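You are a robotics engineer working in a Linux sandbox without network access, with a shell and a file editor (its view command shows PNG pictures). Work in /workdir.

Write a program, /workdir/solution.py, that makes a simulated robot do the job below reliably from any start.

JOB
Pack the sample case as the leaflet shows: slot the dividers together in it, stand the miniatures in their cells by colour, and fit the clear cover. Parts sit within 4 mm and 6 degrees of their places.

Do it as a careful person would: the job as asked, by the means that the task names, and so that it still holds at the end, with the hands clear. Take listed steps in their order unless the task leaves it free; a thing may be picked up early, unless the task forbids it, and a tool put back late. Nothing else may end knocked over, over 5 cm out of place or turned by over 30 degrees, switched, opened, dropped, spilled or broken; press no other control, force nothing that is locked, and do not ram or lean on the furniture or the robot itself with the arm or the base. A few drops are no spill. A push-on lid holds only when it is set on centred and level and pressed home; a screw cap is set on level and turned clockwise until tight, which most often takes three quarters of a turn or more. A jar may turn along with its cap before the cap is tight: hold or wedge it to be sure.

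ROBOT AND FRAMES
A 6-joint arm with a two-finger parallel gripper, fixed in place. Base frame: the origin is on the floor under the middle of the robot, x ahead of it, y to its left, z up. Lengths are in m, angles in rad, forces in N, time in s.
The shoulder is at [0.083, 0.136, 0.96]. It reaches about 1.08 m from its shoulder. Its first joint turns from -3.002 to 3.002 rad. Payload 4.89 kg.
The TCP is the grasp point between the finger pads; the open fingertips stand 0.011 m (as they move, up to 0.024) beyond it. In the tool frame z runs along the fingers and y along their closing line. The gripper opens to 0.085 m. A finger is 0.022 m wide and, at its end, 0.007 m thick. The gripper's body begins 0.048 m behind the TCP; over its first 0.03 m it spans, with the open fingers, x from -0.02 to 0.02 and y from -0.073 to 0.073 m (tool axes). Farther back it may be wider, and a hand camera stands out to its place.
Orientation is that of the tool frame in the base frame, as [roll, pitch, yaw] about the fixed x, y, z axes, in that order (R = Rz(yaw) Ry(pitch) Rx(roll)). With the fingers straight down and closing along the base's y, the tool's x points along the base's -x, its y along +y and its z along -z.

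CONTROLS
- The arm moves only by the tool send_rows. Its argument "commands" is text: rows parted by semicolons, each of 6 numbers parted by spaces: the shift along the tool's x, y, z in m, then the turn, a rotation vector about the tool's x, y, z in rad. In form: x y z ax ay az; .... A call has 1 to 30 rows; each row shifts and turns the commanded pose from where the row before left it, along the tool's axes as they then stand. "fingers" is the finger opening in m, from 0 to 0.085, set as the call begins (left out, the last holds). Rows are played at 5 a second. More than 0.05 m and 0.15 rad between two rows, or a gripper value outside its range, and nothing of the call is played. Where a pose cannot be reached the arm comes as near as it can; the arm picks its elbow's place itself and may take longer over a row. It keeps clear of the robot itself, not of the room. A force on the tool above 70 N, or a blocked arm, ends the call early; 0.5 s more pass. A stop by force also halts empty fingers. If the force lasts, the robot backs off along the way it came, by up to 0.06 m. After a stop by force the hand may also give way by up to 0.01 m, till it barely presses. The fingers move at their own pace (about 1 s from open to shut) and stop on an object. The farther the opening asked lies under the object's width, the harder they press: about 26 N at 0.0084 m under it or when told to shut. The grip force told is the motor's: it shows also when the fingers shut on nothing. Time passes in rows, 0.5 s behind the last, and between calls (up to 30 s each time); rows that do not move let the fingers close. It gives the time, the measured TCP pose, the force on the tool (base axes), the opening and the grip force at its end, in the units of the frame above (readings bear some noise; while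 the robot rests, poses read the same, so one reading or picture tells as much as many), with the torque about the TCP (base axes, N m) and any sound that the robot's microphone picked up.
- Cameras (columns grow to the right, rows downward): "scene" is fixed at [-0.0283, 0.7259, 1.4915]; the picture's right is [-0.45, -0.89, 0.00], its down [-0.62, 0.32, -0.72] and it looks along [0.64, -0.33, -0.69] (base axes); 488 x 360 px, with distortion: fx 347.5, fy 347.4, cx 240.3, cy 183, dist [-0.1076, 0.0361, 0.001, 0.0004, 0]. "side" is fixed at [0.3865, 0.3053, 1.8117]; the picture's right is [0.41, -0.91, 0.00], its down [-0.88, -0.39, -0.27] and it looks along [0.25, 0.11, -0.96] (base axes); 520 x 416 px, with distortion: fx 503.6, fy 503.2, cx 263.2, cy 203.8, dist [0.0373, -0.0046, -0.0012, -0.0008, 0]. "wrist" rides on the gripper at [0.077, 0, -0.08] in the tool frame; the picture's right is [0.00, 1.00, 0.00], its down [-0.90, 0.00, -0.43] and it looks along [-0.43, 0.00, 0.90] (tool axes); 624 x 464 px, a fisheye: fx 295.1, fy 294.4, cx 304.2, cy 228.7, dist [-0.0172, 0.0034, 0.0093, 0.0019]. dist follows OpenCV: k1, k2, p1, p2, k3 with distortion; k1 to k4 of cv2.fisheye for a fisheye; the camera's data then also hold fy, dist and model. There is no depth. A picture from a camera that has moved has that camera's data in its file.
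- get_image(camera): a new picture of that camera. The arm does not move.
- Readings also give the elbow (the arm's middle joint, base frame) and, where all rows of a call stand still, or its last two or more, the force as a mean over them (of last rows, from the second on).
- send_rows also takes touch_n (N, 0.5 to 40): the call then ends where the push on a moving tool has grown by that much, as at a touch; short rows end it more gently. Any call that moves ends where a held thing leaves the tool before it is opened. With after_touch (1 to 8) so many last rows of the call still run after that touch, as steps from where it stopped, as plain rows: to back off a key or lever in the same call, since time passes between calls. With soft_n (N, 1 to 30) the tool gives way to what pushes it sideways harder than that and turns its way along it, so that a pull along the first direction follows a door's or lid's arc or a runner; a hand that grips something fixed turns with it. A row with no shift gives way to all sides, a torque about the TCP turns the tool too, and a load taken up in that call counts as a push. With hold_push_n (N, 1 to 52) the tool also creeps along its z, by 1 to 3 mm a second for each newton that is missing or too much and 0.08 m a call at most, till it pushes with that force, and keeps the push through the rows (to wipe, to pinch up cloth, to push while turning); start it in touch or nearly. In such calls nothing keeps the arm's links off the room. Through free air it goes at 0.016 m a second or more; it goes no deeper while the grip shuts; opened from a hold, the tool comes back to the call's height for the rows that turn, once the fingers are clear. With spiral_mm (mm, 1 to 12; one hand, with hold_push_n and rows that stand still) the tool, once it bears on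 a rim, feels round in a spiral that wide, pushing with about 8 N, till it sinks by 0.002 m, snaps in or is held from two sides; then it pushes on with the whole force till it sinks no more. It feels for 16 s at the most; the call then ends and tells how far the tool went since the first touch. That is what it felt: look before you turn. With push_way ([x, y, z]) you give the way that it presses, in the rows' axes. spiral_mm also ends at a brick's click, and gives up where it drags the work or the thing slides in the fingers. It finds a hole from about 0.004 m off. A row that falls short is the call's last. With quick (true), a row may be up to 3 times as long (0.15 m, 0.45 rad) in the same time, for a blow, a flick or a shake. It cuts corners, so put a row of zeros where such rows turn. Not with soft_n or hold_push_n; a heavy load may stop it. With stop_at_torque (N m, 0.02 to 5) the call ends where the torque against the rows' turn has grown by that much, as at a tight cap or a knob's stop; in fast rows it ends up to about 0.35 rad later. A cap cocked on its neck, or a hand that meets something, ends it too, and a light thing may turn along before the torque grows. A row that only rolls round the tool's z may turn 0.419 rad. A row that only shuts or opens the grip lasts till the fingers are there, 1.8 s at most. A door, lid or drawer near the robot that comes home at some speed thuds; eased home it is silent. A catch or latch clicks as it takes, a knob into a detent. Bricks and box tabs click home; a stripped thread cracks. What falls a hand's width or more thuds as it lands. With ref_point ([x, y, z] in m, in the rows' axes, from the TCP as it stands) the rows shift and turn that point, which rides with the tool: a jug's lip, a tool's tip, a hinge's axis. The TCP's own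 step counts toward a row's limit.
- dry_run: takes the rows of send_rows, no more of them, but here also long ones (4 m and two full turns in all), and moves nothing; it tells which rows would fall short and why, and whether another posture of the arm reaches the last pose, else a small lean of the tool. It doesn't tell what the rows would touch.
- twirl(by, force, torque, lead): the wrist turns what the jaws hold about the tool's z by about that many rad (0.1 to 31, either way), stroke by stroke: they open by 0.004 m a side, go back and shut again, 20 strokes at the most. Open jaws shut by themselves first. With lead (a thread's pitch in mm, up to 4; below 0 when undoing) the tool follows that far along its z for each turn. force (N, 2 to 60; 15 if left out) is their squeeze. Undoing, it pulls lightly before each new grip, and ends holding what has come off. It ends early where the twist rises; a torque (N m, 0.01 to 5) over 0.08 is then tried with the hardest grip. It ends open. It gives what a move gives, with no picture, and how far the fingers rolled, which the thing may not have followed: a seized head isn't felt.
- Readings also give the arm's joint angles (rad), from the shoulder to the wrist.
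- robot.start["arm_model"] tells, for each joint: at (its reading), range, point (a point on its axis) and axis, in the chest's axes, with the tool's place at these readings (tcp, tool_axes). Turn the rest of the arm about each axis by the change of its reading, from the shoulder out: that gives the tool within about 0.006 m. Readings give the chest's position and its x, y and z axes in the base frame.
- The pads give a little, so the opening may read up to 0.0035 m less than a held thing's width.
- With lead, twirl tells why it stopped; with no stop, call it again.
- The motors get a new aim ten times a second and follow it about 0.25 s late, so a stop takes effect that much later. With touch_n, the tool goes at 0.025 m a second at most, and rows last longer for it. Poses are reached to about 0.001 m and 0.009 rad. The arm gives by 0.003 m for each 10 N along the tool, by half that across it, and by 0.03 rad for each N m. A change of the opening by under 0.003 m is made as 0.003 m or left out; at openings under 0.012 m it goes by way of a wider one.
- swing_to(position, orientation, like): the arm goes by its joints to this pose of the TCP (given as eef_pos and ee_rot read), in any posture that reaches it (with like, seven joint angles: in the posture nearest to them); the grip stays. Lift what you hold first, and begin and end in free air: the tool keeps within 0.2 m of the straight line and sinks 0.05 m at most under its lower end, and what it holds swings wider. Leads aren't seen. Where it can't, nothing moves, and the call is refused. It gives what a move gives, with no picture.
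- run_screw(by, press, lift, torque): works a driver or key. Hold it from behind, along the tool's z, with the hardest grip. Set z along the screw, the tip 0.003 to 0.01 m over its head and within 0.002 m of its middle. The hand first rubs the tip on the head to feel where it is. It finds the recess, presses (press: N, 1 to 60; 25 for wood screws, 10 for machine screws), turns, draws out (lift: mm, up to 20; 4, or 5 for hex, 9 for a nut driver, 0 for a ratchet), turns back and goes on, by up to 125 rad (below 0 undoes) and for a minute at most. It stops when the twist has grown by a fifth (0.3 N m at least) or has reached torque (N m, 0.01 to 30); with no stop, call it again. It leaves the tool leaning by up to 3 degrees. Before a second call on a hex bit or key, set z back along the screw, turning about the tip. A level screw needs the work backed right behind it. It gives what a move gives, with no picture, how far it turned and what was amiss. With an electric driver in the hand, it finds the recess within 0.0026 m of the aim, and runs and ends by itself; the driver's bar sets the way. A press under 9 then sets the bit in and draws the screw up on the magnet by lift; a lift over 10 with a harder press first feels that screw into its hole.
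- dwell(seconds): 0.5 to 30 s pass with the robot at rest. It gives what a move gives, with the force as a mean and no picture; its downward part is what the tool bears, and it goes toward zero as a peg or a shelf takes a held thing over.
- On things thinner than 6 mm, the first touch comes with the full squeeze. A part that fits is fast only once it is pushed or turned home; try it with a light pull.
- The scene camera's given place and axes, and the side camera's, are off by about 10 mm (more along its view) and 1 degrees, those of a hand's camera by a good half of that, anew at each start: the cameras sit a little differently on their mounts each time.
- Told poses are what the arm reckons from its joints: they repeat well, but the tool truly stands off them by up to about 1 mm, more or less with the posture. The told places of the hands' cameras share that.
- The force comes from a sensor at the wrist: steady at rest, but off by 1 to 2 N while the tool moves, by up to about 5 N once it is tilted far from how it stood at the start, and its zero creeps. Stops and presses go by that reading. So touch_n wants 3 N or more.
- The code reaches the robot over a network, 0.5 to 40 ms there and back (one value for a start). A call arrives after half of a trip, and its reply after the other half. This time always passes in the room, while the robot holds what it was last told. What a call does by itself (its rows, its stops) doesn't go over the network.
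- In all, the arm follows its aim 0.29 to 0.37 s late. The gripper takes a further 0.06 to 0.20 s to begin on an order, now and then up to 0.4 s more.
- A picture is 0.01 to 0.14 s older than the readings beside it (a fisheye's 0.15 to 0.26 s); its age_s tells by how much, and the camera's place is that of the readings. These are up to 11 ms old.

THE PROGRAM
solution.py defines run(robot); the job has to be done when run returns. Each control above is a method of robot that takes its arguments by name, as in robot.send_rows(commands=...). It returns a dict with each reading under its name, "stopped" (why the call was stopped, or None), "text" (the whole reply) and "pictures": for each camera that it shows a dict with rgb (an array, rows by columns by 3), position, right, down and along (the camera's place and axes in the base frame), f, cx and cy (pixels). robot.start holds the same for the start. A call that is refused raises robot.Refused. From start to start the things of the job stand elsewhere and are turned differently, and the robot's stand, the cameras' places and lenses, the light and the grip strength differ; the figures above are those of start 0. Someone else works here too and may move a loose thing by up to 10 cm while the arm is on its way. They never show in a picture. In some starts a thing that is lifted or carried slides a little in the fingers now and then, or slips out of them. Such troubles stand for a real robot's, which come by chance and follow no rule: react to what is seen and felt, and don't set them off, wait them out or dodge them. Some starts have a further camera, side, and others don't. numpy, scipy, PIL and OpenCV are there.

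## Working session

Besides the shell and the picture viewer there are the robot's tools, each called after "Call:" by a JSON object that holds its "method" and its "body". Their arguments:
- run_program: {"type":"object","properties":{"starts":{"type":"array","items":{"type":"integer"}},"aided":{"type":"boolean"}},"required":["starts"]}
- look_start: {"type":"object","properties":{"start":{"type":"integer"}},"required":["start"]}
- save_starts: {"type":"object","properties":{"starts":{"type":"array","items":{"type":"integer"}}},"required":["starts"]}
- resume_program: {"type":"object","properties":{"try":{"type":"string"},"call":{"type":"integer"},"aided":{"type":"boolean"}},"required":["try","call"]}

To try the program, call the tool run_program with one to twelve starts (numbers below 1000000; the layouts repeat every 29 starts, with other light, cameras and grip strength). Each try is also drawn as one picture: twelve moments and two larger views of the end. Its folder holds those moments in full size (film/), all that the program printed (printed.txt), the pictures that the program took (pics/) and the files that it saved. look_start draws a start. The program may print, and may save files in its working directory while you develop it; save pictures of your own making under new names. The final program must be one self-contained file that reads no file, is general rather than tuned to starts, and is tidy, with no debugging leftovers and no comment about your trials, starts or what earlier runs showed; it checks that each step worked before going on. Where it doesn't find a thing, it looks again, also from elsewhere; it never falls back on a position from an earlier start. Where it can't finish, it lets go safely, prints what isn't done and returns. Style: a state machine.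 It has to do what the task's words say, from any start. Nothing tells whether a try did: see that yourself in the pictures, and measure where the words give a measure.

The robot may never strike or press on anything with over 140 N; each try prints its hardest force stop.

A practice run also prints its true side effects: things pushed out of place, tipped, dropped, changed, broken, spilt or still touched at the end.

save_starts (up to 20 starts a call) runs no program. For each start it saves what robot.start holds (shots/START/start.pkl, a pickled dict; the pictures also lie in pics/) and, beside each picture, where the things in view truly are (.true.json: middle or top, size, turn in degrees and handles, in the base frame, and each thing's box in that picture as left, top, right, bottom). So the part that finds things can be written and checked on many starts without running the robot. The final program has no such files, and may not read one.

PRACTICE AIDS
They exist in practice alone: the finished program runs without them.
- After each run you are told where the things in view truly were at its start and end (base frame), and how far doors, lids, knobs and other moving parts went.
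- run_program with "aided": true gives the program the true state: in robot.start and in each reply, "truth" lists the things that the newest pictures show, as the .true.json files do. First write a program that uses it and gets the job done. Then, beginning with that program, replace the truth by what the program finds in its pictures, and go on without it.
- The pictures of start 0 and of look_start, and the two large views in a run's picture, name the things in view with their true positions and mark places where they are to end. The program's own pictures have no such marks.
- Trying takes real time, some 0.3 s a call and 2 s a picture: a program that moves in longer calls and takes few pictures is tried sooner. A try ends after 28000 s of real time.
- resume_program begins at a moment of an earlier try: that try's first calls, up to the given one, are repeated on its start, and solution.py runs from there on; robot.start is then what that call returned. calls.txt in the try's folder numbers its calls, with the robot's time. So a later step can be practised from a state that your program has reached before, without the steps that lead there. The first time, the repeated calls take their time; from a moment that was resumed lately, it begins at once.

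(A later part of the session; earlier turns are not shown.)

```bash
cd /workdir/dev; ls -la; wc -l p*.py devtail.py; cat mk.sh; cat p1_arm.py
```

```text
total 272
drwxr-xr-x 2 agent agent  4096 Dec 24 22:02 .
drwxr-xr-x 8 agent agent  4096 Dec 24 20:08 ..
-rwxr-xr-x 1 agent agent    53 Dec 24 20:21 build.sh
-rw-r--r-- 1 agent agent   264 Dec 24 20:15 cal0.npy
-rw-r--r-- 1 agent agent  2170 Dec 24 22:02 data.py
-rw-r--r-- 1 agent agent  3059 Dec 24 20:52 devtail.py
-rw-r--r-- 1 agent agent  3837 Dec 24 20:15 fit0.py
-rw-r--r-- 1 agent agent  1960 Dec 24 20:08 geo.py
-rwxr-xr-x 1 agent agent   339 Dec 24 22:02 mk.sh
-rw-r--r-- 1 agent agent   879 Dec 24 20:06 mont.py
-rw-r--r-- 1 agent agent  1581 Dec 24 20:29 mounts.pkl
-rwxr-xr-x 1 agent agent   333 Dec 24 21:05 n.sh
-rw-r--r-- 1 agent agent  1653 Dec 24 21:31 ov.py
-rw-r--r-- 1 agent agent  6553 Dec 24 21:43 p1_arm.py
-rw-r--r-- 1 agent agent 15333 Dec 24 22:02 p2_eye.py
-rw-r--r-- 1 agent agent  8569 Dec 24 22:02 p3_find.py
-rw-r--r-- 1 agent agent  4154 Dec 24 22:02 p3b_fallen.py
-rw-r--r-- 1 agent agent  6008 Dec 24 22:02 p4_plan.py
-rw-r--r-- 1 agent agent 22298 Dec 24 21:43 p5_job.py
-rw-r--r-- 1 agent agent 20002 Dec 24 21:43 p5_old.py
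-rw-r--r-- 1 agent agent   351 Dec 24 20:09 sh.py
-rw-r--r-- 1 agent agent   676 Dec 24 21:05 slides.py
-rw-r--r-- 1 agent agent   802 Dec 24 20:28 t1.py
-rw-r--r-- 1 agent agent  1062 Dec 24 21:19 t10.py
-rw-r--r-- 1 agent agent  1656 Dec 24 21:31 t11.py
-rw-r--r-- 1 agent agent   963 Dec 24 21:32 t12.py
-rw-r--r-- 1 agent agent  1979 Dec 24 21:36 t13.py
-rw-r--r-- 1 agent agent   972 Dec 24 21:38 t14.py
-rw-r--r-- 1 agent agent   689 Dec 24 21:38 t15.py
-rw-r--r-- 1 agent agent  1458 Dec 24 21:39 t16.py
-rw-r--r-- 1 agent agent  1323 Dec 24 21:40 t17.py
-rw-r--r-- 1 agent agent  2061 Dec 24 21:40 t18.py
-rw-r--r-- 1 agent agent   980 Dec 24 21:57 t19.py
-rw-r--r-- 1 agent agent  1201 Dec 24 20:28 t2.py
-rw-r--r-- 1 agent agent   361 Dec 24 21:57 t20.py
-rw-r--r-- 1 agent agent  1424 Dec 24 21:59 t21.py
-rw-r--r-- 1 agent agent  1175 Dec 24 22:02 t22.py
-rw-r--r-- 1 agent agent  1690 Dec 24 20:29 t3.py
-rw-r--r-- 1 agent agent   626 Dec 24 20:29 t4.py
-rw-r--r-- 1 agent agent  2351 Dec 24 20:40 t5.py
-rw-r--r-- 1 agent agent  1601 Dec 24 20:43 t6.py
-rw-r--r-- 1 agent agent   861 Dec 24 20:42 t7.py
-rw-r--r-- 1 agent agent  1349 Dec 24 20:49 t8.py
-rw-r--r-- 1 agent agent   680 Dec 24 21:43 t9.py
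-rw-r--r-- 1 agent agent   933 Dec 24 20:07 tab.py
-rw-r--r-- 1 agent agent  1309 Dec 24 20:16 v1.py
-rw-r--r-- 1 agent agent   657 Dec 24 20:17 v2.py
-rw-r--r-- 1 agent agent  2272 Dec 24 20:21 x_data.py
-rw-r--r-- 1 agent agent  4374 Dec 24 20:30 x_div.py
-rw-r--r-- 1 agent agent  1587 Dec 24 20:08 xlib.py
  190 p1_arm.py
  321 p2_eye.py
  181 p3_find.py
   76 p3b_fallen.py
  129 p4_plan.py
  446 p5_job.py
  412 p5_old.py
   53 devtail.py
 1808 total
#!/bin/sh
cd /workdir/dev; if [ "$1" = final ]; then cat p1_arm.py p2_eye.py p3_find.py p3b_fallen.py p4_plan.py p5_job.py > ../solution.py; else cat p1_arm.py p2_eye.py p3_find.py p3b_fallen.py p4_plan.py p5_job.py devtail.py > ../solution.py; fi; cd /workdir/tmp; python3 -c "exec(open('../solution.py').read())" && wc -l ../solution.py
import collections
import itertools
import math
from dataclasses import dataclass

import cv2
import numpy as np
from scipy.ndimage import gaussian_filter1d, maximum_filter1d
from scipy.spatial.transform import Rotation

MM = 0.001
DEG = math.pi / 180
UP = np.array([0.0, 0.0, 1.0])


# ---------------------------------------------------------------- geometry

def unit(v):
    return v / np.linalg.norm(v, axis=-1, keepdims=True)


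def wrap(angle, period=2 * math.pi):
    return (angle + period / 2) % period - period / 2


def heading(angle):
    return np.array([math.cos(angle), math.sin(angle), 0.0])


def bearing(v):
    return math.atan2(v[1], v[0])


def turn(rotvec):
    return cv2.Rodrigues(np.asarray(rotvec, float))[0]


def turn_of(matrix):
    return Rotation.from_matrix(matrix).as_rotvec()


class Pose:
    """A rigid placement: position p and axes R (as columns)."""

    def __init__(self, p=(0, 0, 0), R=None):
        self.p = np.array(p, float)
        self.R = np.eye(3) if R is None else np.array(R, float)

    @staticmethod
    def level(p, yaw):
        return Pose(p, turn(yaw * UP))

    @property
    def yaw(self):
        return bearing(self.R[:, 0])

    def __matmul__(self, other):
        return Pose(self(other.p), self.R @ other.R)

    def __call__(self, points):
        return np.asarray(points, float) @ self.R.T + self.p

    def inverse(self):
        return Pose(-self.p @ self.R, self.R.T)

    def shifted(self, by):
        return Pose(self.p + by, self.R)

    def raised(self, by):
        return self.shifted(by * UP)

    def at_height(self, z):
        return self.raised(z - self.p[2])

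    def nudged(self, twist):
        """The pose after a shift and a turn in its own axes."""
        return self @ Pose(twist[:3], turn(twist[3:]))

    def to(self, other):
        """The shift and turn in its own axes that lead to another pose."""
        step = self.inverse() @ other
        return np.r_[step.p, turn_of(step.R)]


def hand_axes(facing, lean=0.0):
    """Tool axes with the fingers down and the camera looking along `facing`; `lean` swings the tips that way."""
    ahead, left = heading(facing), heading(facing + math.pi / 2)
    return turn(-lean * left) @ np.column_stack([-ahead, left, -UP])


# ---------------------------------------------------------------- the arm

SHOULDER = np.array([0.06, 0.0, 0.96])
WRIST_OFFSET, WRIST_LINK, HAND_LENGTH = 0.133, 0.100, 0.242
STRETCH = 0.811
ROLL_LIMIT = 165 * DEG
CAMERA_ON_HAND = np.array([0.077, 0.0, -0.080])
ROW_SHIFT, ROW_TURN, ROWS_PER_CALL = 0.045, 0.14, 30


def posture(pose):
    """Shoulder-to-wrist distance, first joint and last joint that a tool pose needs."""
    z = pose.R[:, 2]
    wrist = pose.p - HAND_LENGTH * z - SHOULDER
    swing = bearing(wrist) - math.asin(min(1.0, WRIST_OFFSET / math.hypot(*wrist[:2])))
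    across = heading(swing + math.pi / 2)
    link = unit(np.cross(z, across))
    stretch = np.linalg.norm(wrist - WRIST_LINK * link - WRIST_OFFSET * across)
    roll = math.atan2(-pose.R[:, 0] @ np.cross(z, link), -pose.R[:, 0] @ link)
    return stretch, swing, roll


def drawn_in(pose):
    """The pose moved towards the shoulder as far as the arm's length demands."""
    inward = -heading(bearing(pose.p - SHOULDER))
    for _ in range(20):
        excess = posture(pose)[0] - STRETCH - 0.002
        if excess < 0:
            break
        pose = pose.shifted(inward * (excess + 0.0005))
    return pose


def blend(start, goal):
    """A function from 0..1 to the poses of a straight move that keeps the last joint in range."""
    ends = []
    for pose in (start, goal):
        z = pose.R[:, 2]
        axis = np.cross(-UP, z)
        tilt = axis * math.acos(np.clip(-z[2], -1, 1)) / max(np.linalg.norm(axis), 1e-9)
        facing = bearing(-turn(-tilt) @ pose.R[:, 0])
        _, swing, roll = posture(pose)
        ends.append(np.r_[pose.p, turn(-facing * UP) @ tilt, swing - roll + wrap(facing - swing + roll)])

    def between(share):
        v = ends[0] + share * (ends[1] - ends[0])
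        return Pose(v[:3], turn(v[6] * UP) @ turn(v[3:6]) @ hand_axes(0.0))

    return between, abs(ends[1][6] - ends[0][6]) + np.linalg.norm(ends[1][3:6] - ends[0][3:6])


class Arm:
    """Moves the tool in base coordinates and keeps the newest readings."""

    def __init__(self, robot):
        self.robot = robot
        self.note(robot.start)
        self.aim = self.pose

    def note(self, reply):
        self.pose = Pose(reply["eef_pos"], Rotation.from_euler("xyz", reply["ee_rot"]).as_matrix())
        self.force = np.array(reply.get("mean force", reply["ft_force"]), float)
        self.width = reply["gripper_width"]
        self.stopped = reply["stopped"]

    def play(self, poses, **options):
        """Sends the poses as rows; True if the tool came to the last of them."""
        for first in range(0, len(poses), ROWS_PER_CALL):
            batch = poses[first:first + ROWS_PER_CALL]
            rows = [before.to(after) for before, after in zip([self.aim] + batch, batch)]
            self.note(self.robot.send_rows(commands=";".join(" ".join("%.6f" % v for v in row) for row in rows),
                                           **options))
            miss = batch[-1].to(self.pose)
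            gap = np.linalg.norm(miss[:3]) + 0.1 * np.linalg.norm(miss[3:])
            if self.stopped or gap > 12 * MM:
                self.aim = self.pose
                return False
            self.aim = batch[-1].nudged(miss * (1.0 if gap > 2.5 * MM else 0.3))
        return True

    def move(self, *goals, step=ROW_SHIFT, rest=0, **options):
        """Straight moves through the goals, with `rest` still rows at the end."""
        poses, start = [], self.aim
        for goal in goals:
            between, angle = blend(start, goal)
            count = math.ceil(max(np.linalg.norm(goal.p - start.p) / step, angle / ROW_TURN, 1e-6))
            for count in range(count, 4 * count):
                leg = [drawn_in(between((i + 1) / count)) for i in range(count)]
                if all(np.linalg.norm(a.p - b.p) < 0.049 for a, b in zip([start] + leg, leg)):
                    break
            poses += leg
            start = leg[-1]
        return self.play(poses + [start] * rest, **options)

    def feel(self, goal, newtons=5.0, step=5 * MM, rest=0):
        """A slow move that ends at a touch; True if it touched."""
        return not self.move(goal, step=step, rest=rest, touch_n=newtons)

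    def fingers(self, opening):
        self.play([self.aim], fingers=opening)
```

```bash
cd /workdir/dev; cat p2_eye.py
```

```text
# ---------------------------------------------------------------- pictures

def ramp(value, low, high):
    return np.clip((value - low) / (high - low), 0, 1)


def box(x, y, z):
    """Corners of a box; a number stands for a span about zero. All in mm."""
    spans = [(-s / 2, s / 2) if np.isscalar(s) else s for s in (x, y, z)]
    return np.array(list(itertools.product(*spans)), float) * MM


def lathe(*profile):
    """Points of a round solid from (radius, height) pairs in mm."""
    angles = np.linspace(0, 2 * math.pi, 48, endpoint=False)
    return np.vstack([np.c_[r * np.cos(angles), r * np.sin(angles), np.full(48, z)] for r, z in profile]) * MM


def fingertip(opening):
    """How far the fingertips stand beyond the TCP."""
    return float(np.interp(opening, [0.0, 0.02, 0.04, 0.06, 0.085], [0.024, 0.0237, 0.022, 0.0185, 0.011]))


def camera_on_hand():
    along = unit(np.array([-0.43, 0.0, 0.903]))
    right = np.array([0.0, 1.0, 0.0])
    return Pose(CAMERA_ON_HAND, np.column_stack([right, np.cross(along, right), along]))


class View:
    """A picture of the hand camera, with colours relative to the grey of the table."""

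    def __init__(self, picture, hand, opening, mount=None):
        self.hand = hand
        self.pose = hand @ (mount or camera_on_hand())
        self.focal = np.array([picture["f"], picture["fy"]], float)
        self.centre = np.array([picture["cx"], picture["cy"]], float)
        self.bend = np.array(picture["dist"], float)
        rgb = picture["rgb"].astype(np.float32)
        self.clear = self.unhidden(rgb.shape[:2], opening, 2.0 if mount else 9.0)
        seen = rgb[self.clear > 0]
        pale = seen[np.ptp(seen, axis=1) < 0.25 * seen.max(axis=1)]
        pale = pale if len(pale) > 500 else seen
        level = pale.sum(axis=1)
        self.rgb = rgb / np.median(pale[level > 0.6 * np.percentile(level, 90)], axis=0)
        self.maps = {}

    def unhidden(self, size, opening, margin):
        """1 where the picture shows the room, 0 on the gripper and outside the lens."""
        rows, columns = np.indices(size)
        clear = np.hypot(columns - self.centre[0], rows - self.centre[1]) < 1.04 * self.focal[0]
        clear = clear.astype(np.uint8)
        half, tip = opening / 2 / MM, fingertip(opening) / MM + margin
        pieces = [box((-20, 20 + margin), (y, y + 20), (-75, -26 + margin)) for y in range(-90, 90, 20)]
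        for side in (-1, 1):
            pieces.append(box(22 + 2 * margin, (half - margin, half + 8 + margin), (-30, tip)) * [1, side, 1])
            pieces.append(box(27 + 2 * margin, (half - margin, half + 20 + margin), (-60, tip - 36)) * [1, side, 1])
        for piece in pieces:
            cv2.fillConvexPoly(clear, cv2.convexHull(self.pixels(self.hand(piece)).astype(np.int32)), 0)
        return cv2.erode(clear, np.ones((5, 5), np.uint8), borderValue=0).astype(np.float32)

    def pixels(self, points, pose=None):
        pose = pose or self.pose
        c = (np.asarray(points) - pose.p) @ pose.R
        radius = np.hypot(c[..., 0], c[..., 1]) + 1e-12
        angle = np.minimum(np.arctan2(radius, c[..., 2]), 1.5)
        bent = angle * np.polyval(np.r_[self.bend[::-1], 1.0], angle * angle)
        return c[..., :2] * (bent / radius)[..., None] * self.focal + self.centre

    def map(self, name):
        if name not in self.maps:
            if name in CONTRASTS:
                self.maps[name] = self.rgb @ np.array(CONTRASTS[name], np.float32)
            else:
                r, g, b = cv2.split(cv2.GaussianBlur(self.rgb, (0, 0), 0.8) + 0.03)
                self.maps[name] = LIKENESS[name](r, g, b).astype(np.float32)
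        return self.maps[name]

    @staticmethod
    def read(image, pixels):
        grid = pixels.astype(np.float32).reshape(-1, pixels.shape[-2], 2)
        values = cv2.remap(image, grid, None, cv2.INTER_LINEAR)
        return values.reshape(pixels.shape[:-1] + image.shape[2:])

    def at(self, name, points):
        """A map's values at points of the room, and whether the picture shows them."""
        pixels = self.pixels(points)
        return self.read(self.map(name), pixels), self.read(self.clear, pixels)


# Linear mixes of red, green and blue in which a part stands out brighter than what is around it.
CONTRASTS = {
    "brown": (2.7, -2.85, -0.85),
    "yellow": (0.4, 0.6, -1.0),
    "wood": (1.2, 0.4, -1.1),
    "pale": (1 / 3, 1 / 3, 1 / 3),
}

# How much a colour looks like a material, from 0 to 1.
LIKENESS = {
    "case": lambda r, g, b: (ramp(r / g, 1.04, 1.16) * ramp(g, 0.72, 0.52) * ramp(r / g, 2.6, 2.1)
                             * ramp(g / b, 1.55, 1.3)),
    "gold": lambda r, g, b: ramp(b / g, 0.66, 0.46) * ramp(g / r, 0.55, 0.66) * ramp(g / r, 1.15, 1.05),
    "brass": lambda r, g, b: ramp(b / g, 0.90, 0.65) * ramp(g / r, 0.60, 0.72) * ramp(g / r, 1.12, 1.02),
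    "tan": lambda r, g, b: (ramp(b / g, 0.92, 0.82) * ramp(b / g, 0.35, 0.48) * ramp(g / r, 0.55, 0.65)
                            * ramp(g / r, 1.05, 0.99)),
    "cream": lambda r, g, b: (ramp(b / g, 0.94, 0.88) * ramp(b / g, 0.62, 0.72) * ramp(g / r, 0.86, 0.92)
                              * ramp(g, 0.3, 0.5)),
    "red": lambda r, g, b: ramp(r / g, 1.6, 2.4) * ramp(r, 0.3, 0.5) * ramp(b / g, 0.7, 0.9),
    "blue": lambda r, g, b: ramp(b / np.maximum(r, g), 1.2, 1.7),
    "green": lambda r, g, b: ramp(g / r, 1.25, 1.8) * ramp(g / b, 1.05, 1.3),
    "white": lambda r, g, b: (ramp(np.minimum(np.minimum(r, g), b) / np.maximum(np.maximum(r, g), b), 0.68, 0.8)
                              * ramp(g, 0.45, 0.7)),
    "ivory": lambda r, g, b: ramp(b / r, 0.62, 0.75) * ramp(b / r, 1.02, 0.95) * ramp(g, 0.5, 1.3),
}


# ---------------------------------------------------------------- fitting outlines

def silhouette(view, points):
    """The corners of a convex solid that lie on its outline, in order around it."""
    towards = unit(points.mean(axis=0) - view.pose.p)
    across = unit(np.cross(towards, view.pose.R[:, 0]))
    local = (points - view.pose.p) @ np.column_stack([across, np.cross(towards, across), towards])
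    flat = local[:, :2] / np.maximum(local[:, 2:], 1e-3)
    return points[cv2.convexHull(flat.astype(np.float32), returnPoints=False)[:, 0]]


def covered(view, rim, points, margin):
    """Whether points are seen inside an outline, or outside it by less than an angle."""
    rays = unit(rim - view.pose.p)
    walls = np.cross(rays, np.roll(rays, -1, axis=0))
    walls = unit(walls[np.linalg.norm(walls, axis=1) > 1e-9])
    walls *= np.sign(walls @ rays.mean(axis=0))[:, None]
    return (unit(points - view.pose.p) @ walls.T).min(axis=1) > -margin


def outline(view, pose, pieces, hiders=(), spacing=4.0):
    """Spots on the visible outline of a part: own coordinates, pixels and outward normals."""
    rims = [silhouette(view, pose(piece)) for piece in pieces]
    points, normals = [], []
    for rim in rims:
        loop = np.vstack([rim, rim[:1]])
        sides = np.diff(loop, axis=0)
        lengths = np.linalg.norm(np.diff(view.pixels(loop), axis=0), axis=1) + 1e-6
        starts = np.r_[0, np.cumsum(lengths)]
        count = max(8, int(starts[-1] / spacing))
        where = (np.arange(count) + 0.5) * starts[-1] / count
        index = np.searchsorted(starts, where) - 1
        spots = loop[index] + sides[index] * ((where - starts[index]) / lengths[index])[:, None]
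        outward = unit(np.cross(sides[index], spots - view.pose.p))
        outward *= np.sign(((spots - rim.mean(axis=0)) * outward).sum(axis=1))[:, None]
        keep = np.ones(count, bool)
        for other in rims:
            if other is not rim:
                keep &= ~covered(view, other, spots, 0.0)
        for other in hiders:
            keep &= ~covered(view, silhouette(view, other), spots, 0.012) | (spots[:, 2] > other[:, 2].max())
        along = unit(view.pixels(spots + 1e-4 * unit(sides[index])) - view.pixels(spots))
        normal = along[:, ::-1] * [1, -1]
        normal *= np.sign(((view.pixels(spots + 1e-4 * outward) - view.pixels(spots)) * normal).sum(axis=1))[:, None]
        points.append(spots[keep])
        normals.append(normal[keep])
    points, normals = np.vstack(points), np.vstack(normals)
    pixels = view.pixels(points)
    shown = view.read(view.clear, pixels) > 0.99 if len(points) else np.zeros(0, bool)
    return pose.inverse()(points[shown]), pixels[shown], normals[shown]


def find_edges(view, contrast, pixels, normals, reach, least):
    """How far out along each normal the contrast drops most, and whether it drops enough."""
    steps = np.arange(-reach - 3, reach + 3.01, 0.5)
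    lines = pixels[:, None] + steps[:, None] * normals[:, None]
    aside = normals[:, None, ::-1] * [1, -1]
    profile = np.mean([view.read(view.map(contrast), lines + k * aside) for k in (-1.2, 0, 1.2)], axis=0)
    drop = -2 * gaussian_filter1d(profile, 1.6, axis=1, order=1)[:, 5:-5]
    steps = steps[5:-5]
    peaks = (drop[:, 1:-1] >= drop[:, :-2]) & (drop[:, 1:-1] > drop[:, 2:])
    merit = np.where(peaks, drop[:, 1:-1] * (1 - 0.5 * (steps[1:-1] / reach) ** 2), 0)
    best = merit.argmax(axis=1) + 1
    before, peak, after = (drop[np.arange(len(best)), best + k] for k in (-1, 0, 1))
    offset = steps[best] + 0.25 * (before - after) / np.minimum(before - 2 * peak + after, -1e-6)
    return offset, (merit.max(axis=1) > 0) & (peak > least)


@dataclass
class Look:
    """Convex pieces of a part whose joint outline shows in one contrast."""
    pieces: list
    contrast: str
    least: float = 0.04


@dataclass
class Fit:
    pose: Pose
    support: float
    spots: int
    spread: np.ndarray
    mount: Pose = None


ON_TABLE = (1, 1, 0, 0, 0, 1)
SLIDING = (1, 1, 0, 0, 0, 0)


def fit(views, pose, looks, freedom, reaches=(10, 6, 3, 2), hiders=(), mount=None):
    """Lays a part's outline onto the edges in the views.

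    `freedom` is how far (m, rad) each of the part's six coordinates may be expected to be off.
    Where a `mount` is given, the camera's seat on the hand is fitted as well.
    """
    give = np.r_[freedom, [0.01] * 3 + [0.02] * 3 if mount else []]
    active = np.flatnonzero(give)
    first_pose, first_mount, state = pose, mount, np.zeros(len(give))

    def placed(values):
        return first_pose.nudged(values[:6]), mount and first_mount.nudged(values[6:])

    def misses(values, marks):
        part, seat = placed(values)
        return np.concatenate([((view.pixels(part(own), seat and view.hand @ seat) - target) * normal).sum(axis=1)
                               for view, own, target, normal in marks])

    result = Fit(pose, 0.0, 0, np.full(6, np.inf), mount)
    for reach in reaches:
        marks, total = [], 0
        for view, look in itertools.product(views, looks):
            if mount:
                view.pose = view.hand @ result.mount
            own, pixels, normals = outline(view, result.pose, look.pieces, hiders)
            total += len(own)
            if len(own):
                offset, found = find_edges(view, look.contrast, pixels, normals, reach, look.least)
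                marks.append((view, own[found], (pixels + offset[:, None] * normals)[found], normals[found]))
        if sum(len(mark[1]) for mark in marks) < 8:
            return Fit(result.pose, 0.0, total, np.full(6, np.inf), result.mount)
        miss = misses(state, marks)
        slopes = np.column_stack([(misses(state + 1e-5 * np.eye(len(give))[k], marks) - miss) / 1e-5 for k in active])
        prior = np.diag(1 / give[active] ** 2)
        change = np.zeros(len(active))
        for scale in np.geomspace(reach / 2, max(reach / 8, 0.35), 6):
            weight = 1 / (1 + ((miss + slopes @ change) / scale) ** 2) ** 2
            normal_matrix = slopes.T @ (slopes * weight[:, None]) + prior
            change = -np.linalg.solve(normal_matrix, slopes.T @ (weight * miss) + prior @ state[active])
        state[active] += change
        spread = np.zeros(len(give))
        spread[active] = np.sqrt(np.diag(np.linalg.inv(normal_matrix)))
        part, seat = placed(state)
        result = Fit(part, np.sum(np.abs(miss + slopes @ change) < 1.0) / total, total, spread[:6], seat)
    return result


# ---------------------------------------------------------------- searching the table

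def lay(views, name, points):
    """The mean of a map over the views that show each of the points, steeper looks counting more."""
    total = weights = 0
    for view in views:
        values, shown = view.at(name, points)
        weight = shown * unit(view.pose.p - points)[..., 2] ** 6
        total, weights = total + values * weight, weights + weight
    return (total / (weights + 1e-3)).astype(np.float32)


def shown(views, points):
    """1 at the points that one of the views shows."""
    return np.max([view.read(view.clear, view.pixels(points)) for view in views], axis=0)


class Plan:
    """A square grid on the table, onto which pictures are laid at any height."""

    def __init__(self, centre, radius, pitch, margin=0.14):
        self.pitch, self.z = pitch, centre[2]
        count = round((radius + margin) / pitch)
        ticks = np.arange(-count, count + 1) * pitch
        self.x, self.y = np.meshgrid(centre[0] + ticks, centre[1] + ticks)
        self.inside = np.hypot(self.x - centre[0], self.y - centre[1]) <= radius

    def points(self, height):
        return np.dstack([self.x, self.y, np.full_like(self.x, self.z + height)])

    def lay(self, views, name, height):
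        return lay(views, name, self.points(height))

    def stencil(self, yaw, zones):
        """A kernel that sums the weighted means over rectangular frames (weight, outer size, inner size)."""
        half = math.ceil(max(math.hypot(*outer) for _, outer, _ in zones) * MM / 2 / self.pitch)
        x, y = np.meshgrid(*[np.arange(-half, half + 1) * self.pitch] * 2)
        along = np.abs(x * math.cos(yaw) + y * math.sin(yaw))
        across = np.abs(y * math.cos(yaw) - x * math.sin(yaw))

        def within(size):
            return (ramp(size[0] * MM / 2 - along, -self.pitch / 2, self.pitch / 2)
                    * ramp(size[1] * MM / 2 - across, -self.pitch / 2, self.pitch / 2))

        kernel = 0
        for weight, outer, inner in zones:
            area = within(outer) - (within(inner) if inner else 0)
            kernel = kernel + weight * area / area.sum()
        return kernel.astype(np.float32)

    def peaks(self, score, apart, least, most):
        """Grid indices of the highest scores that lie some way apart."""
        score, found = np.where(self.inside, score, -1), []
        while len(found) < most and score.max() > least:
            index = np.unravel_index(score.argmax(), score.shape)
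            found.append(index)
            score[np.hypot(self.x - self.x[index], self.y - self.y[index]) < apart] = -1
        return found

    def search(self, image, zones, least, most=3, step=5 * DEG):
        """The best level poses for a rectangular pattern."""
        yaws = np.arange(0, math.pi, step)
        scores = np.array([cv2.filter2D(image, -1, self.stencil(yaw, zones), borderType=cv2.BORDER_CONSTANT)
                           for yaw in yaws])
        return [Pose.level([self.x[i], self.y[i], self.z], yaws[scores[:, i[0], i[1]].argmax()])
                for i in self.peaks(scores.max(axis=0), 0.06, least, most)]
```

```bash
cd /workdir/dev; cat p3_find.py
```

```text
# ---------------------------------------------------------------- the parts

CELL = 44 * MM
RACK_FLOOR, FLOOR, LEDGE, LIP = 6 * MM, 8 * MM, 43.7 * MM, 54 * MM
DIVIDER_HEIGHT, CAP_TOP, COVER_TOP, KNOB_TOP = 44 * MM, 98 * MM, 72 * MM, 96 * MM
COLOURS = ("red", "blue", "green", "white")
DIVIDERS = {"long": 179 * MM, "short": 127 * MM}

CASE_BODY = [box(194.7, 150.8, (0, 43.7)), box(182, 138, (30, 54))]
CAP = lathe((9, 80), (9, 98))
CAP_FACE = lathe((9, 97))
BOTTLE = lathe((15, 0), (18, 66), (17.6, 72), (14.5, 77), (9, 80))
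SHOULDERS = lathe((17, 44), (18, 66), (17.6, 72), (14.5, 77), (9, 80))
KNOB = box(41.5, 14, (71, 96))


def cover_bars():
    def at(middle):
        return middle - 1.55, middle + 1.55

    bars = [box(at(x), at(y), (2, 71)) for x in (-96.1, 96.1) for y in (-74, 74)]
    for z, side in itertools.product((2, 71), (-1, 1)):
        bars += [box(195.3, at(74 * side), at(z)), box(at(96.1 * side), 151.1, at(z))]
    return bars


# How each kind of part shows in a picture. A part's origin is the middle of its underside.
LOOKS = {
    "case": [Look(CASE_BODY, "brown", 0.05)],
    "long": [Look([box(span, 3, (43.99, 44)) for span in ((-89.5, -48), (-40, -4), (4, 40), (48, 89.5))],
                  "wood", 0.02)],
    "short": [Look([box(127, 3, (43.99, 44))], "wood", 0.02)],
    "cover": [Look(cover_bars() + [KNOB], "yellow", 0.02)],
    **{colour: [Look([CAP_FACE], "yellow", 0.03)] for colour in COLOURS},
}

# The convex pieces that each kind of part fills.
SOLIDS = {
    "case": [box(195, 151, (0, 8))] + [box(195, (64 * side, 75.5 * side), (0, 54)) for side in (-1, 1)]
    + [box((86.5 * side, 97.5 * side), 151, (0, 54)) for side in (-1, 1)],
    "cover": [box(195, 151, (0, 72)), KNOB],
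    **{kind: [box(length / MM, 3, (0, 44))] for kind, length in DIVIDERS.items()},
    **{colour: [BOTTLE, CAP] for colour in COLOURS},
}


@dataclass(eq=False)
class Part:
    kind: str
    pose: Pose
    astray: bool = False

    def solids(self):
        return [self.pose(piece) for piece in SOLIDS[self.kind]]

    def apart(self, point):
        return math.hypot(*(self.pose.p - point)[:2])


def steepest(views, point, count):
    """The views that show a point from the most nearly overhead."""
    def merit(view):
        around = point + 0.04 * np.array([heading(k * math.pi / 3) for k in range(6)])
        return view.read(view.clear, view.pixels(around)).mean() * unit(view.pose.p - point)[2]

    return sorted(views, key=merit, reverse=True)[:count]


def guess_cases(views, centre, radius):
    """Likely poses of the case: dark brown frames with none of that brown around them."""
    plan = Plan(centre, radius, 4 * MM)
    zones = [(1, (192, 148), (170, 126)), (-1, (250, 206), (224, 180))]
    return plan.search(plan.lay(views, "case", LEDGE), zones, 0.25)


def find_cover(views, centre, radius):
    """The cover, told by the gold frame around its top."""
    plan = Plan(centre, radius, 2.5 * MM)
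    zones = [(1, (196, 152), (188, 144)), (-0.5, (180, 136), (160, 116)), (-0.5, (224, 180), (204, 160))]
    for guess in plan.search(plan.lay(views, "brass", COVER_TOP - MM), zones, 0.12, step=3 * DEG):
        found = fit(steepest(views, guess.p, 2), guess, LOOKS["cover"], ON_TABLE, (6, 4, 3, 2))
        if found.support > 0.35:
            return Part("cover", found.pose)
    return None


def guess_racks(views, centre, radius, case):
    """Likely poses of the rack: squares of tan or cream wood."""
    plan = Plan(centre, radius, 5 * MM)
    wood = np.maximum(plan.lay(views, "tan", 0.02), plan.lay(views, "cream", 0.02))
    wood[np.hypot(plan.x - case.p[0], plan.y - case.p[1]) < 0.1] = 0
    return plan.search(wood, [(1, (160, 160), None), (-1.5, (240, 240), (205, 205))], 0.25)


def strips(views, foot, along, across):
    """How much each spot of a grid (mm) above `foot` looks like a divider's top edge; 0 where it is hidden."""
    x, y = np.meshgrid(along * MM, across * MM)
    grids = [foot(np.dstack([x, y + aside, 0 * x + DIVIDER_HEIGHT])) for aside in (0, 3.5 * MM, -3.5 * MM)]
    middle, left, right = (lay(views, "wood", grid) for grid in grids)
    seen = np.min([shown(views, grid) for grid in grids], axis=0) > 0.99
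    return (ramp(middle - np.maximum(left, right), 0.01, 0.07) - 0.4) * seen


def find_slots(views, rack):
    """The five slots of the rack, told by the comb that the dividers in them make."""
    across, best, slots = np.arange(-100, 101), 0.2, []
    for yaw in rack.yaw + np.add.outer([0, 90], np.arange(-12, 13)).ravel() * DEG:
        foot = Pose.level(rack.p + RACK_FLOOR * UP, yaw)
        lines = maximum_filter1d(strips(views, foot, np.arange(-48, 49, 4), across).mean(axis=1), 3)
        comb = np.mean([lines[k:k + 81] for k in range(0, 121, 30)], axis=0)
        if comb.max() > best:
            best, first = comb.max(), across[comb.argmax()]
            slots = [foot @ Pose([0, (first + 30 * k) * MM, 0]) for k in range(5)]
    return slots


def find_divider(views, slot):
    """The divider that stands in or near a slot; a long one is cream and has notches in its top edge."""
    along, across, spans = np.arange(-150, 151), np.arange(-5, 5.1, 0.5), np.abs(np.arange(-100, 101))
    middle = slot(np.stack(np.meshgrid(along[110:190] * MM, across * MM, DIVIDER_HEIGHT), axis=-1)[:, :, 0])
    cream = lay(views, "cream", middle).sum(axis=1) / (shown(views, middle).sum(axis=1) + 5)
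    kind = "long" if cream.max() > 0.4 else "short"
    pattern = spans < 64 if kind == "short" else (spans < 90) & (spans > 3) & (np.abs(spans - 44) > 3)
    best, guess = 8, None
    for twist in np.arange(-2, 2.1, 0.5) * DEG:
        foot = slot @ Pose.level((0, 0, 0), twist)
        match = cv2.matchTemplate(strips(views, foot, along, across), np.float32(pattern[None]), cv2.TM_CCORR)
        match -= 0.45 * np.abs(along[100:-100])
        row, column = np.unravel_index(match.argmax(), match.shape)
        if match.max() > best:
            best, guess = match.max(), foot @ Pose([along[column + 100] * MM, across[row] * MM, 0])
    if guess is None:
        return None
    found = fit(views, guess, LOOKS[kind], (0.001, 0.01, 0, 0, 0, 0.05), (5, 3, 2))
    return Part(kind, found.pose) if found.support > 0.4 else None


def find_held_divider(view, part):
    """The pose of a divider between the fingers, which may sit well off its middle."""
    look = Look(SOLIDS[part.kind], "wood", 0.03)
    top = Look([box(DIVIDERS[part.kind] / MM, 3, (43.99, 44))], "wood", 0.03)

    def merit(pose):
        _, pixels, normals = outline(view, pose, look.pieces, spacing=1.5)
        offset, found = find_edges(view, look.contrast, pixels, normals, 3, look.least)
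        return (found * ramp(np.abs(offset), 3.0, 1.0) - 0.5).sum()

    rough = fit([view], part.pose, [look], (0, 0.002, 0, 0.01, 0, 0.02), (8, 4, 2)).pose
    rough = max((rough @ Pose([along * MM, 0, 0]) for along in range(-18, 19)), key=merit)
    rough = fit([view], rough, [look], (0.002, 0.001, 0, 0, 0, 0.02), (4, 3, 2)).pose
    pose = part.pose @ Pose([part.pose.to(rough)[0], 0, 0])
    found = fit([view], pose, [top], (0, 0.0005, 0, 0, 0, 0.008), (5, 3, 2))
    change = pose.to(found.pose)
    return found.pose if abs(change[1]) < 0.9 * MM and abs(change[5]) < 0.014 else pose


def colour_at(views, foot):
    """The colour of a miniature that stands at a place, read off its shoulder."""
    ring = foot + lathe((15, 76), (17, 72))[None]
    shares = {colour: lay(views, colour, ring).mean() for colour in COLOURS}
    best = max(COLOURS[:3], key=shares.get)
    return best if shares[best] > 0.2 else "white" if shares["white"] > 0.35 else None


def find_miniatures(views, centre, radius):
    """The miniatures that stand at the level of `centre`, told by their gold caps."""
    plan = Plan(centre, radius, 2 * MM, 0.03)
    gold = plan.lay(views, "gold", CAP_TOP - 4 * MM)
    score = cv2.filter2D(gold, -1, plan.stencil(0, [(1, (14, 14), None), (-1.5, (44, 44), (32, 32))]))
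    parts = []
    for index in plan.peaks(score, 0.03, 0.3, 24):
        guess = Pose([plan.x[index], plan.y[index], centre[2]])
        near = steepest(views, guess.p + CAP_TOP * UP, 2)
        found = fit(near, guess, LOOKS["red"], SLIDING, (6, 4, 3, 2))
        colour = colour_at(near, found.pose.p)
        gold, clear = np.array([view.at("gold", found.pose(CAP_FACE[None] * [0.5, 0.5, 1])) for view in near]).swapaxes(0, 1)
        if colour and found.support > 0.35 and (gold + 1 - clear).mean(axis=(1, 2)).min() > 0.3:
            parts.append(Part(colour, found.pose))
    return parts
```

```bash
cd /workdir/dev; cat p3b_fallen.py p4_plan.py
```

```text
# ---------------------------------------------------------------- parts that have fallen

def probes(xs, zs):
    """Points in a part's x-z plane, on both sides of its z axis; a width may be a function of the height (mm)."""
    return np.array([(side * (x(z) if callable(x) else x), 0, z) for x in xs for z in zs for side in (-1, 1)]) * MM


def miniature_marks(colour):
    body, heights = "ivory" if colour == "white" else colour, range(10, 70, 11)
    return [(body, 0.6, probes([4, lambda z: 12.5 + z / 22], heights)),
            (body, -0.6, probes([lambda z: 17.5 + z / 22], heights)),
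            ("gold", 0.4, probes([2, 6.5], (83, 89, 95))), ("gold", -0.4, probes([11.5], (85, 93)))]


# Where a material must show on a part (positive weight) and where, just beside it, it must not.
MARKS = {colour: miniature_marks(colour) for colour in COLOURS}
CORES = {colour: probes([0], range(15, 95, 15)) for colour in COLOURS}


def resemblance(views, kind, origins, axes, roofs):
    """How well the views bear out each of many poses of a part, less how deep it would stick in other things."""
    total, weights = 0, 0.2
    for view in views:
        frames = axes.copy()
        if kind in COLOURS:
            frames[:, :, 0] = unit(np.cross(axes[:, :, 2], origins + 0.05 * axes[:, :, 2] - view.pose.p))
        for name, weight, points in MARKS[kind]:
            values, clear = view.at(name, origins[:, None] + points @ frames.swapaxes(1, 2))
            total = total + weight * (values * clear).mean(axis=1)
            weights = weights + max(weight, 0) * clear.mean(axis=1)
    core = origins[:, None] + CORES[kind] @ axes.swapaxes(1, 2)
    return total / weights - 0.6 * ramp(roofs.over(core), 6 * MM, -4 * MM).mean(axis=1)


def home_in(views, part, roofs, shift, swing):
    """Narrows a random search down on the pose that resembles the views most; returns the part and its score."""
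    middle, pose, chance = CORES[part.kind].mean(axis=0), part.pose, np.random.default_rng(0)
    for spread in 0.75 ** np.arange(8):
        twists = spread * chance.normal(size=(240, 6)) * np.repeat([shift, swing], 3)
        axes = pose.R @ Rotation.from_rotvec(twists[:, 3:]).as_matrix()
        scores = resemblance(views, part.kind, pose(middle + twists[:, :3]) - axes @ middle, axes, roofs)
        pose = (pose @ Pose(middle)).nudged(twists[np.argsort(-scores)[:16]].mean(axis=0)) @ Pose(-middle)
    return Part(part.kind, pose, True), resemblance(views, part.kind, pose.p[None], pose.R[None], roofs)[0]


def find_caps(views, centre, radius):
    """The middles of gold spots of a cap's size at any height, from where the views' rays to them cross."""
    plan, heights = Plan(centre, radius, 3 * MM, 0.02), np.arange(10, 150, 7) * MM
    stencil, scores = plan.stencil(0, [(1, (12, 12), None), (-0.7, (44, 44), (32, 32))]), []
    for height in heights:
        gold, clear = np.array([view.at("gold", plan.points(height)) for view in views]).swapaxes(0, 1)
        scores.append(cv2.filter2D((gold * clear).sum(axis=0) / (clear.sum(axis=0) + 0.6), -1, stencil))
    scores, caps = np.array(scores), []

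    def vouches(view, spot):
        gold, clear = view.at("gold", spot + probes([0, 4], (-3, 3))[None])
        ray = unit(spot - view.pose.p)
        return (gold * clear).mean() > 0.4 and all(np.linalg.norm(np.cross(ray, cap - spot)) > 0.014 for cap in caps)

    for index in plan.peaks(scores.max(axis=0), 0.02, 0.3, 60):
        spot = plan.points(heights[scores[:, index[0], index[1]].argmax()])[index]
        if sum(vouches(view, spot) for view in views) >= 2:
            caps.append(spot)
    return caps


def find_fallen_miniature(views, cap, roofs):
    """The miniature that a cap belongs to, however it lies, and its score."""
    axes = Rotation.random(900, random_state=0).as_matrix()
    origins = cap - 89 * MM * axes[:, :, 2]
    scores = {colour: resemblance(views, colour, origins, axes, roofs) for colour in COLOURS}
    colour = max(COLOURS, key=lambda name: scores[name].max())
    best = scores[colour].argmax()
    return home_in(views, Part(colour, Pose(origins[best], axes[best])), roofs, 5 * MM, 0.12)


# ---------------------------------------------------------------- choosing grasps

def hand_points(opening):
    """Points that fill the two finger pads, and points that fill the rest of the hand."""
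    def filled(*spans):
        corners = box(*spans)
        ticks = [np.linspace(low, high, 2 + int((high - low) / (7 * MM)))
                 for low, high in zip(corners.min(axis=0), corners.max(axis=0))]
        return np.stack(np.meshgrid(*ticks), axis=-1).reshape(-1, 3)

    def paired(points):
        return np.vstack([points, points * [1, -1, 1]])

    half, tip = opening / 2 / MM, fingertip(opening) / MM
    links = [filled(27, (half, half + 16), (tip - 46, tip - 38)), filled(27, (half, half + 31), (-48, tip - 45)),
             filled(27, (half, 47), (-48, -36))]
    body = [filled(40, 146, (-80, -48)), filled(80, 80, (-190, -75)), filled((-68, -30), 50, (-120, -75)),
            filled((55, 102), 40, (-115, -70)), filled(120, 120, (-200, -190))]
    return paired(filled(22, (half, half + 8), (tip - 38, tip))), np.vstack([paired(np.vstack(links))] + body)


class Roofs:
    """How high the known things stand over each place of the table."""
    PITCH, SIZE = 2 * MM, 1.3

    def __init__(self, parts, table):
        self.heights = np.full((round(2 * self.SIZE / self.PITCH),) * 2, table, np.float32)
        for solid in sorted((solid for part in parts for solid in part.solids()), key=lambda s: s[:, 2].max()):
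            cv2.fillConvexPoly(self.heights, cv2.convexHull(self.cells(solid)), float(solid[:, 2].max()))
        self.heights = cv2.dilate(self.heights, np.ones((3, 3), np.uint8))

    def cells(self, points):
        return np.clip(np.round((points[..., :2] + self.SIZE) / self.PITCH), 0, len(self.heights) - 1).astype(np.int32)

    def over(self, points):
        """How high each point is over the things under it."""
        cells = self.cells(points)
        return points[..., 2] - self.heights[cells[..., 1], cells[..., 0]]


@dataclass
class Grasp:
    hand: Pose
    hold: Pose


# How thick each kind of part is where it is held, and how far the fingers open around it.
THICKNESS = {"long": 3 * MM, "short": 3 * MM, "cover": 14 * MM, **{colour: 18 * MM for colour in COLOURS}}
OPENING = {"long": 16 * MM, "short": 16 * MM, "cover": 34 * MM, **{colour: 31 * MM for colour in COLOURS}}


def pinch(point, facing, lean, depth):
    """The hand with its axis through a point and its closed fingertips `depth` beyond it."""
    axes = hand_axes(facing, lean)
    return Pose(point + (depth - fingertip(0.01)) * axes[:, 2], axes)


def grasps(part):
    """Ways to take a part, each with what speaks against it."""
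    outward = bearing(part.pose.p - SHOULDER)
    if part.kind in DIVIDERS:
        offsets = (0, 22, -22, 60, -60) if part.kind == "long" else (0, 44, -44)
        for flip, lean, offset, depth, sway in itertools.product(
                (0, math.pi), (0, 10, -10, -20, -28, -35, -42), offsets, (24, 13), (0, 3, -3, 5.5, -5.5)):
            swayed = part.pose @ Pose(R=turn([sway * DEG, 0, 0]))
            grip = pinch(np.array([offset, 0, 44 - depth / 2]) * MM, flip, lean * DEG, depth / 2 * MM)
            cost = (abs(lean) / 10 + abs(offset) / 20 + (depth < 20) * 1.5 + abs(sway) / 2
                    + 0.1 * abs(wrap(part.pose.yaw + flip - outward)))
            yield cost, Grasp(swayed @ grip, grip.inverse())
    elif part.kind == "cover":
        for flip, lean in itertools.product((0, math.pi), (0, -15, -30)):
            grip = pinch(88 * MM * UP, flip, lean * DEG, (13 + lean / 6) * MM)
            yield abs(lean) + abs(wrap(part.pose.yaw + flip - outward)), Grasp(part.pose @ grip, grip.inverse())
    else:
        for swing, lean in itertools.product(range(-165, 180, 15), (0, 10, 20, -20, -28, -35, -42, -48, -54)):
            slope = abs(lean) * DEG
            height = 91 + 4 * math.sin(slope)
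            depth = (height - 81.5 - 11 * math.sin(slope)) / math.cos(slope)
            grip = pinch(height * MM * UP, 0.0, lean * DEG, depth * MM)
            yield (abs(lean) / 5 + abs(swing) / 90,
                   Grasp(Pose.level(part.pose.p, outward + swing * DEG) @ grip, grip.inverse()))


def turned_alike(kind, pose):
    """All the poses in which a part of this kind looks the same."""
    return [pose @ Pose.level((0, 0, 0), yaw * DEG) for yaw in range(0, 360, 15 if kind in COLOURS else 180)]


def shortfall(hand, points, roofs, lift):
    """By how much a hand pose lacks reach or room; 0 if it is fine."""
    lack = 0.0
    for pose in (hand, hand.raised(lift)):
        stretch, _, roll = posture(pose)
        lack += 3 * max(0.0, stretch - STRETCH, 0.25 - stretch) + 0.2 * max(0.0, abs(roll) - ROLL_LIMIT)
    return lack if lack > 0.02 else lack + max(0.0, MM - roofs.over(hand(points)).min())


def best_seat(kind, place, hold, roofs):
    """Of the poses that fill a place, the handiest for a part held this way, and its shortfall."""
    points = np.vstack(hand_points(OPENING[kind]))

    def handiness(seat):
        stretch, _, roll = posture(seat @ hold.inverse())
        return stretch + 0.03 * abs(roll)

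    best = None
    for seat in sorted(turned_alike(kind, place), key=handiness):
        lack = shortfall(seat @ hold.inverse(), points, roofs, 0.06)
        if best is None or lack < best[1]:
            best = seat, lack
        if lack == 0:
            break
    return best


def best_grasp(part, place, roofs):
    """The plainest grasp that has reach and room both where the part is and where it goes, and its shortfall."""
    points, best = np.vstack(hand_points(OPENING[part.kind])), None
    for _, grasp in sorted(grasps(part), key=lambda option: option[0]):
        lack = shortfall(grasp.hand, points, roofs, 0.04)
        if best is None or lack < best[1]:
            lack += best_seat(part.kind, place, grasp.hold, roofs)[1]
            if best is None or lack < best[1]:
                best = grasp, lack
        if best[1] == 0:
            break
    return best
```

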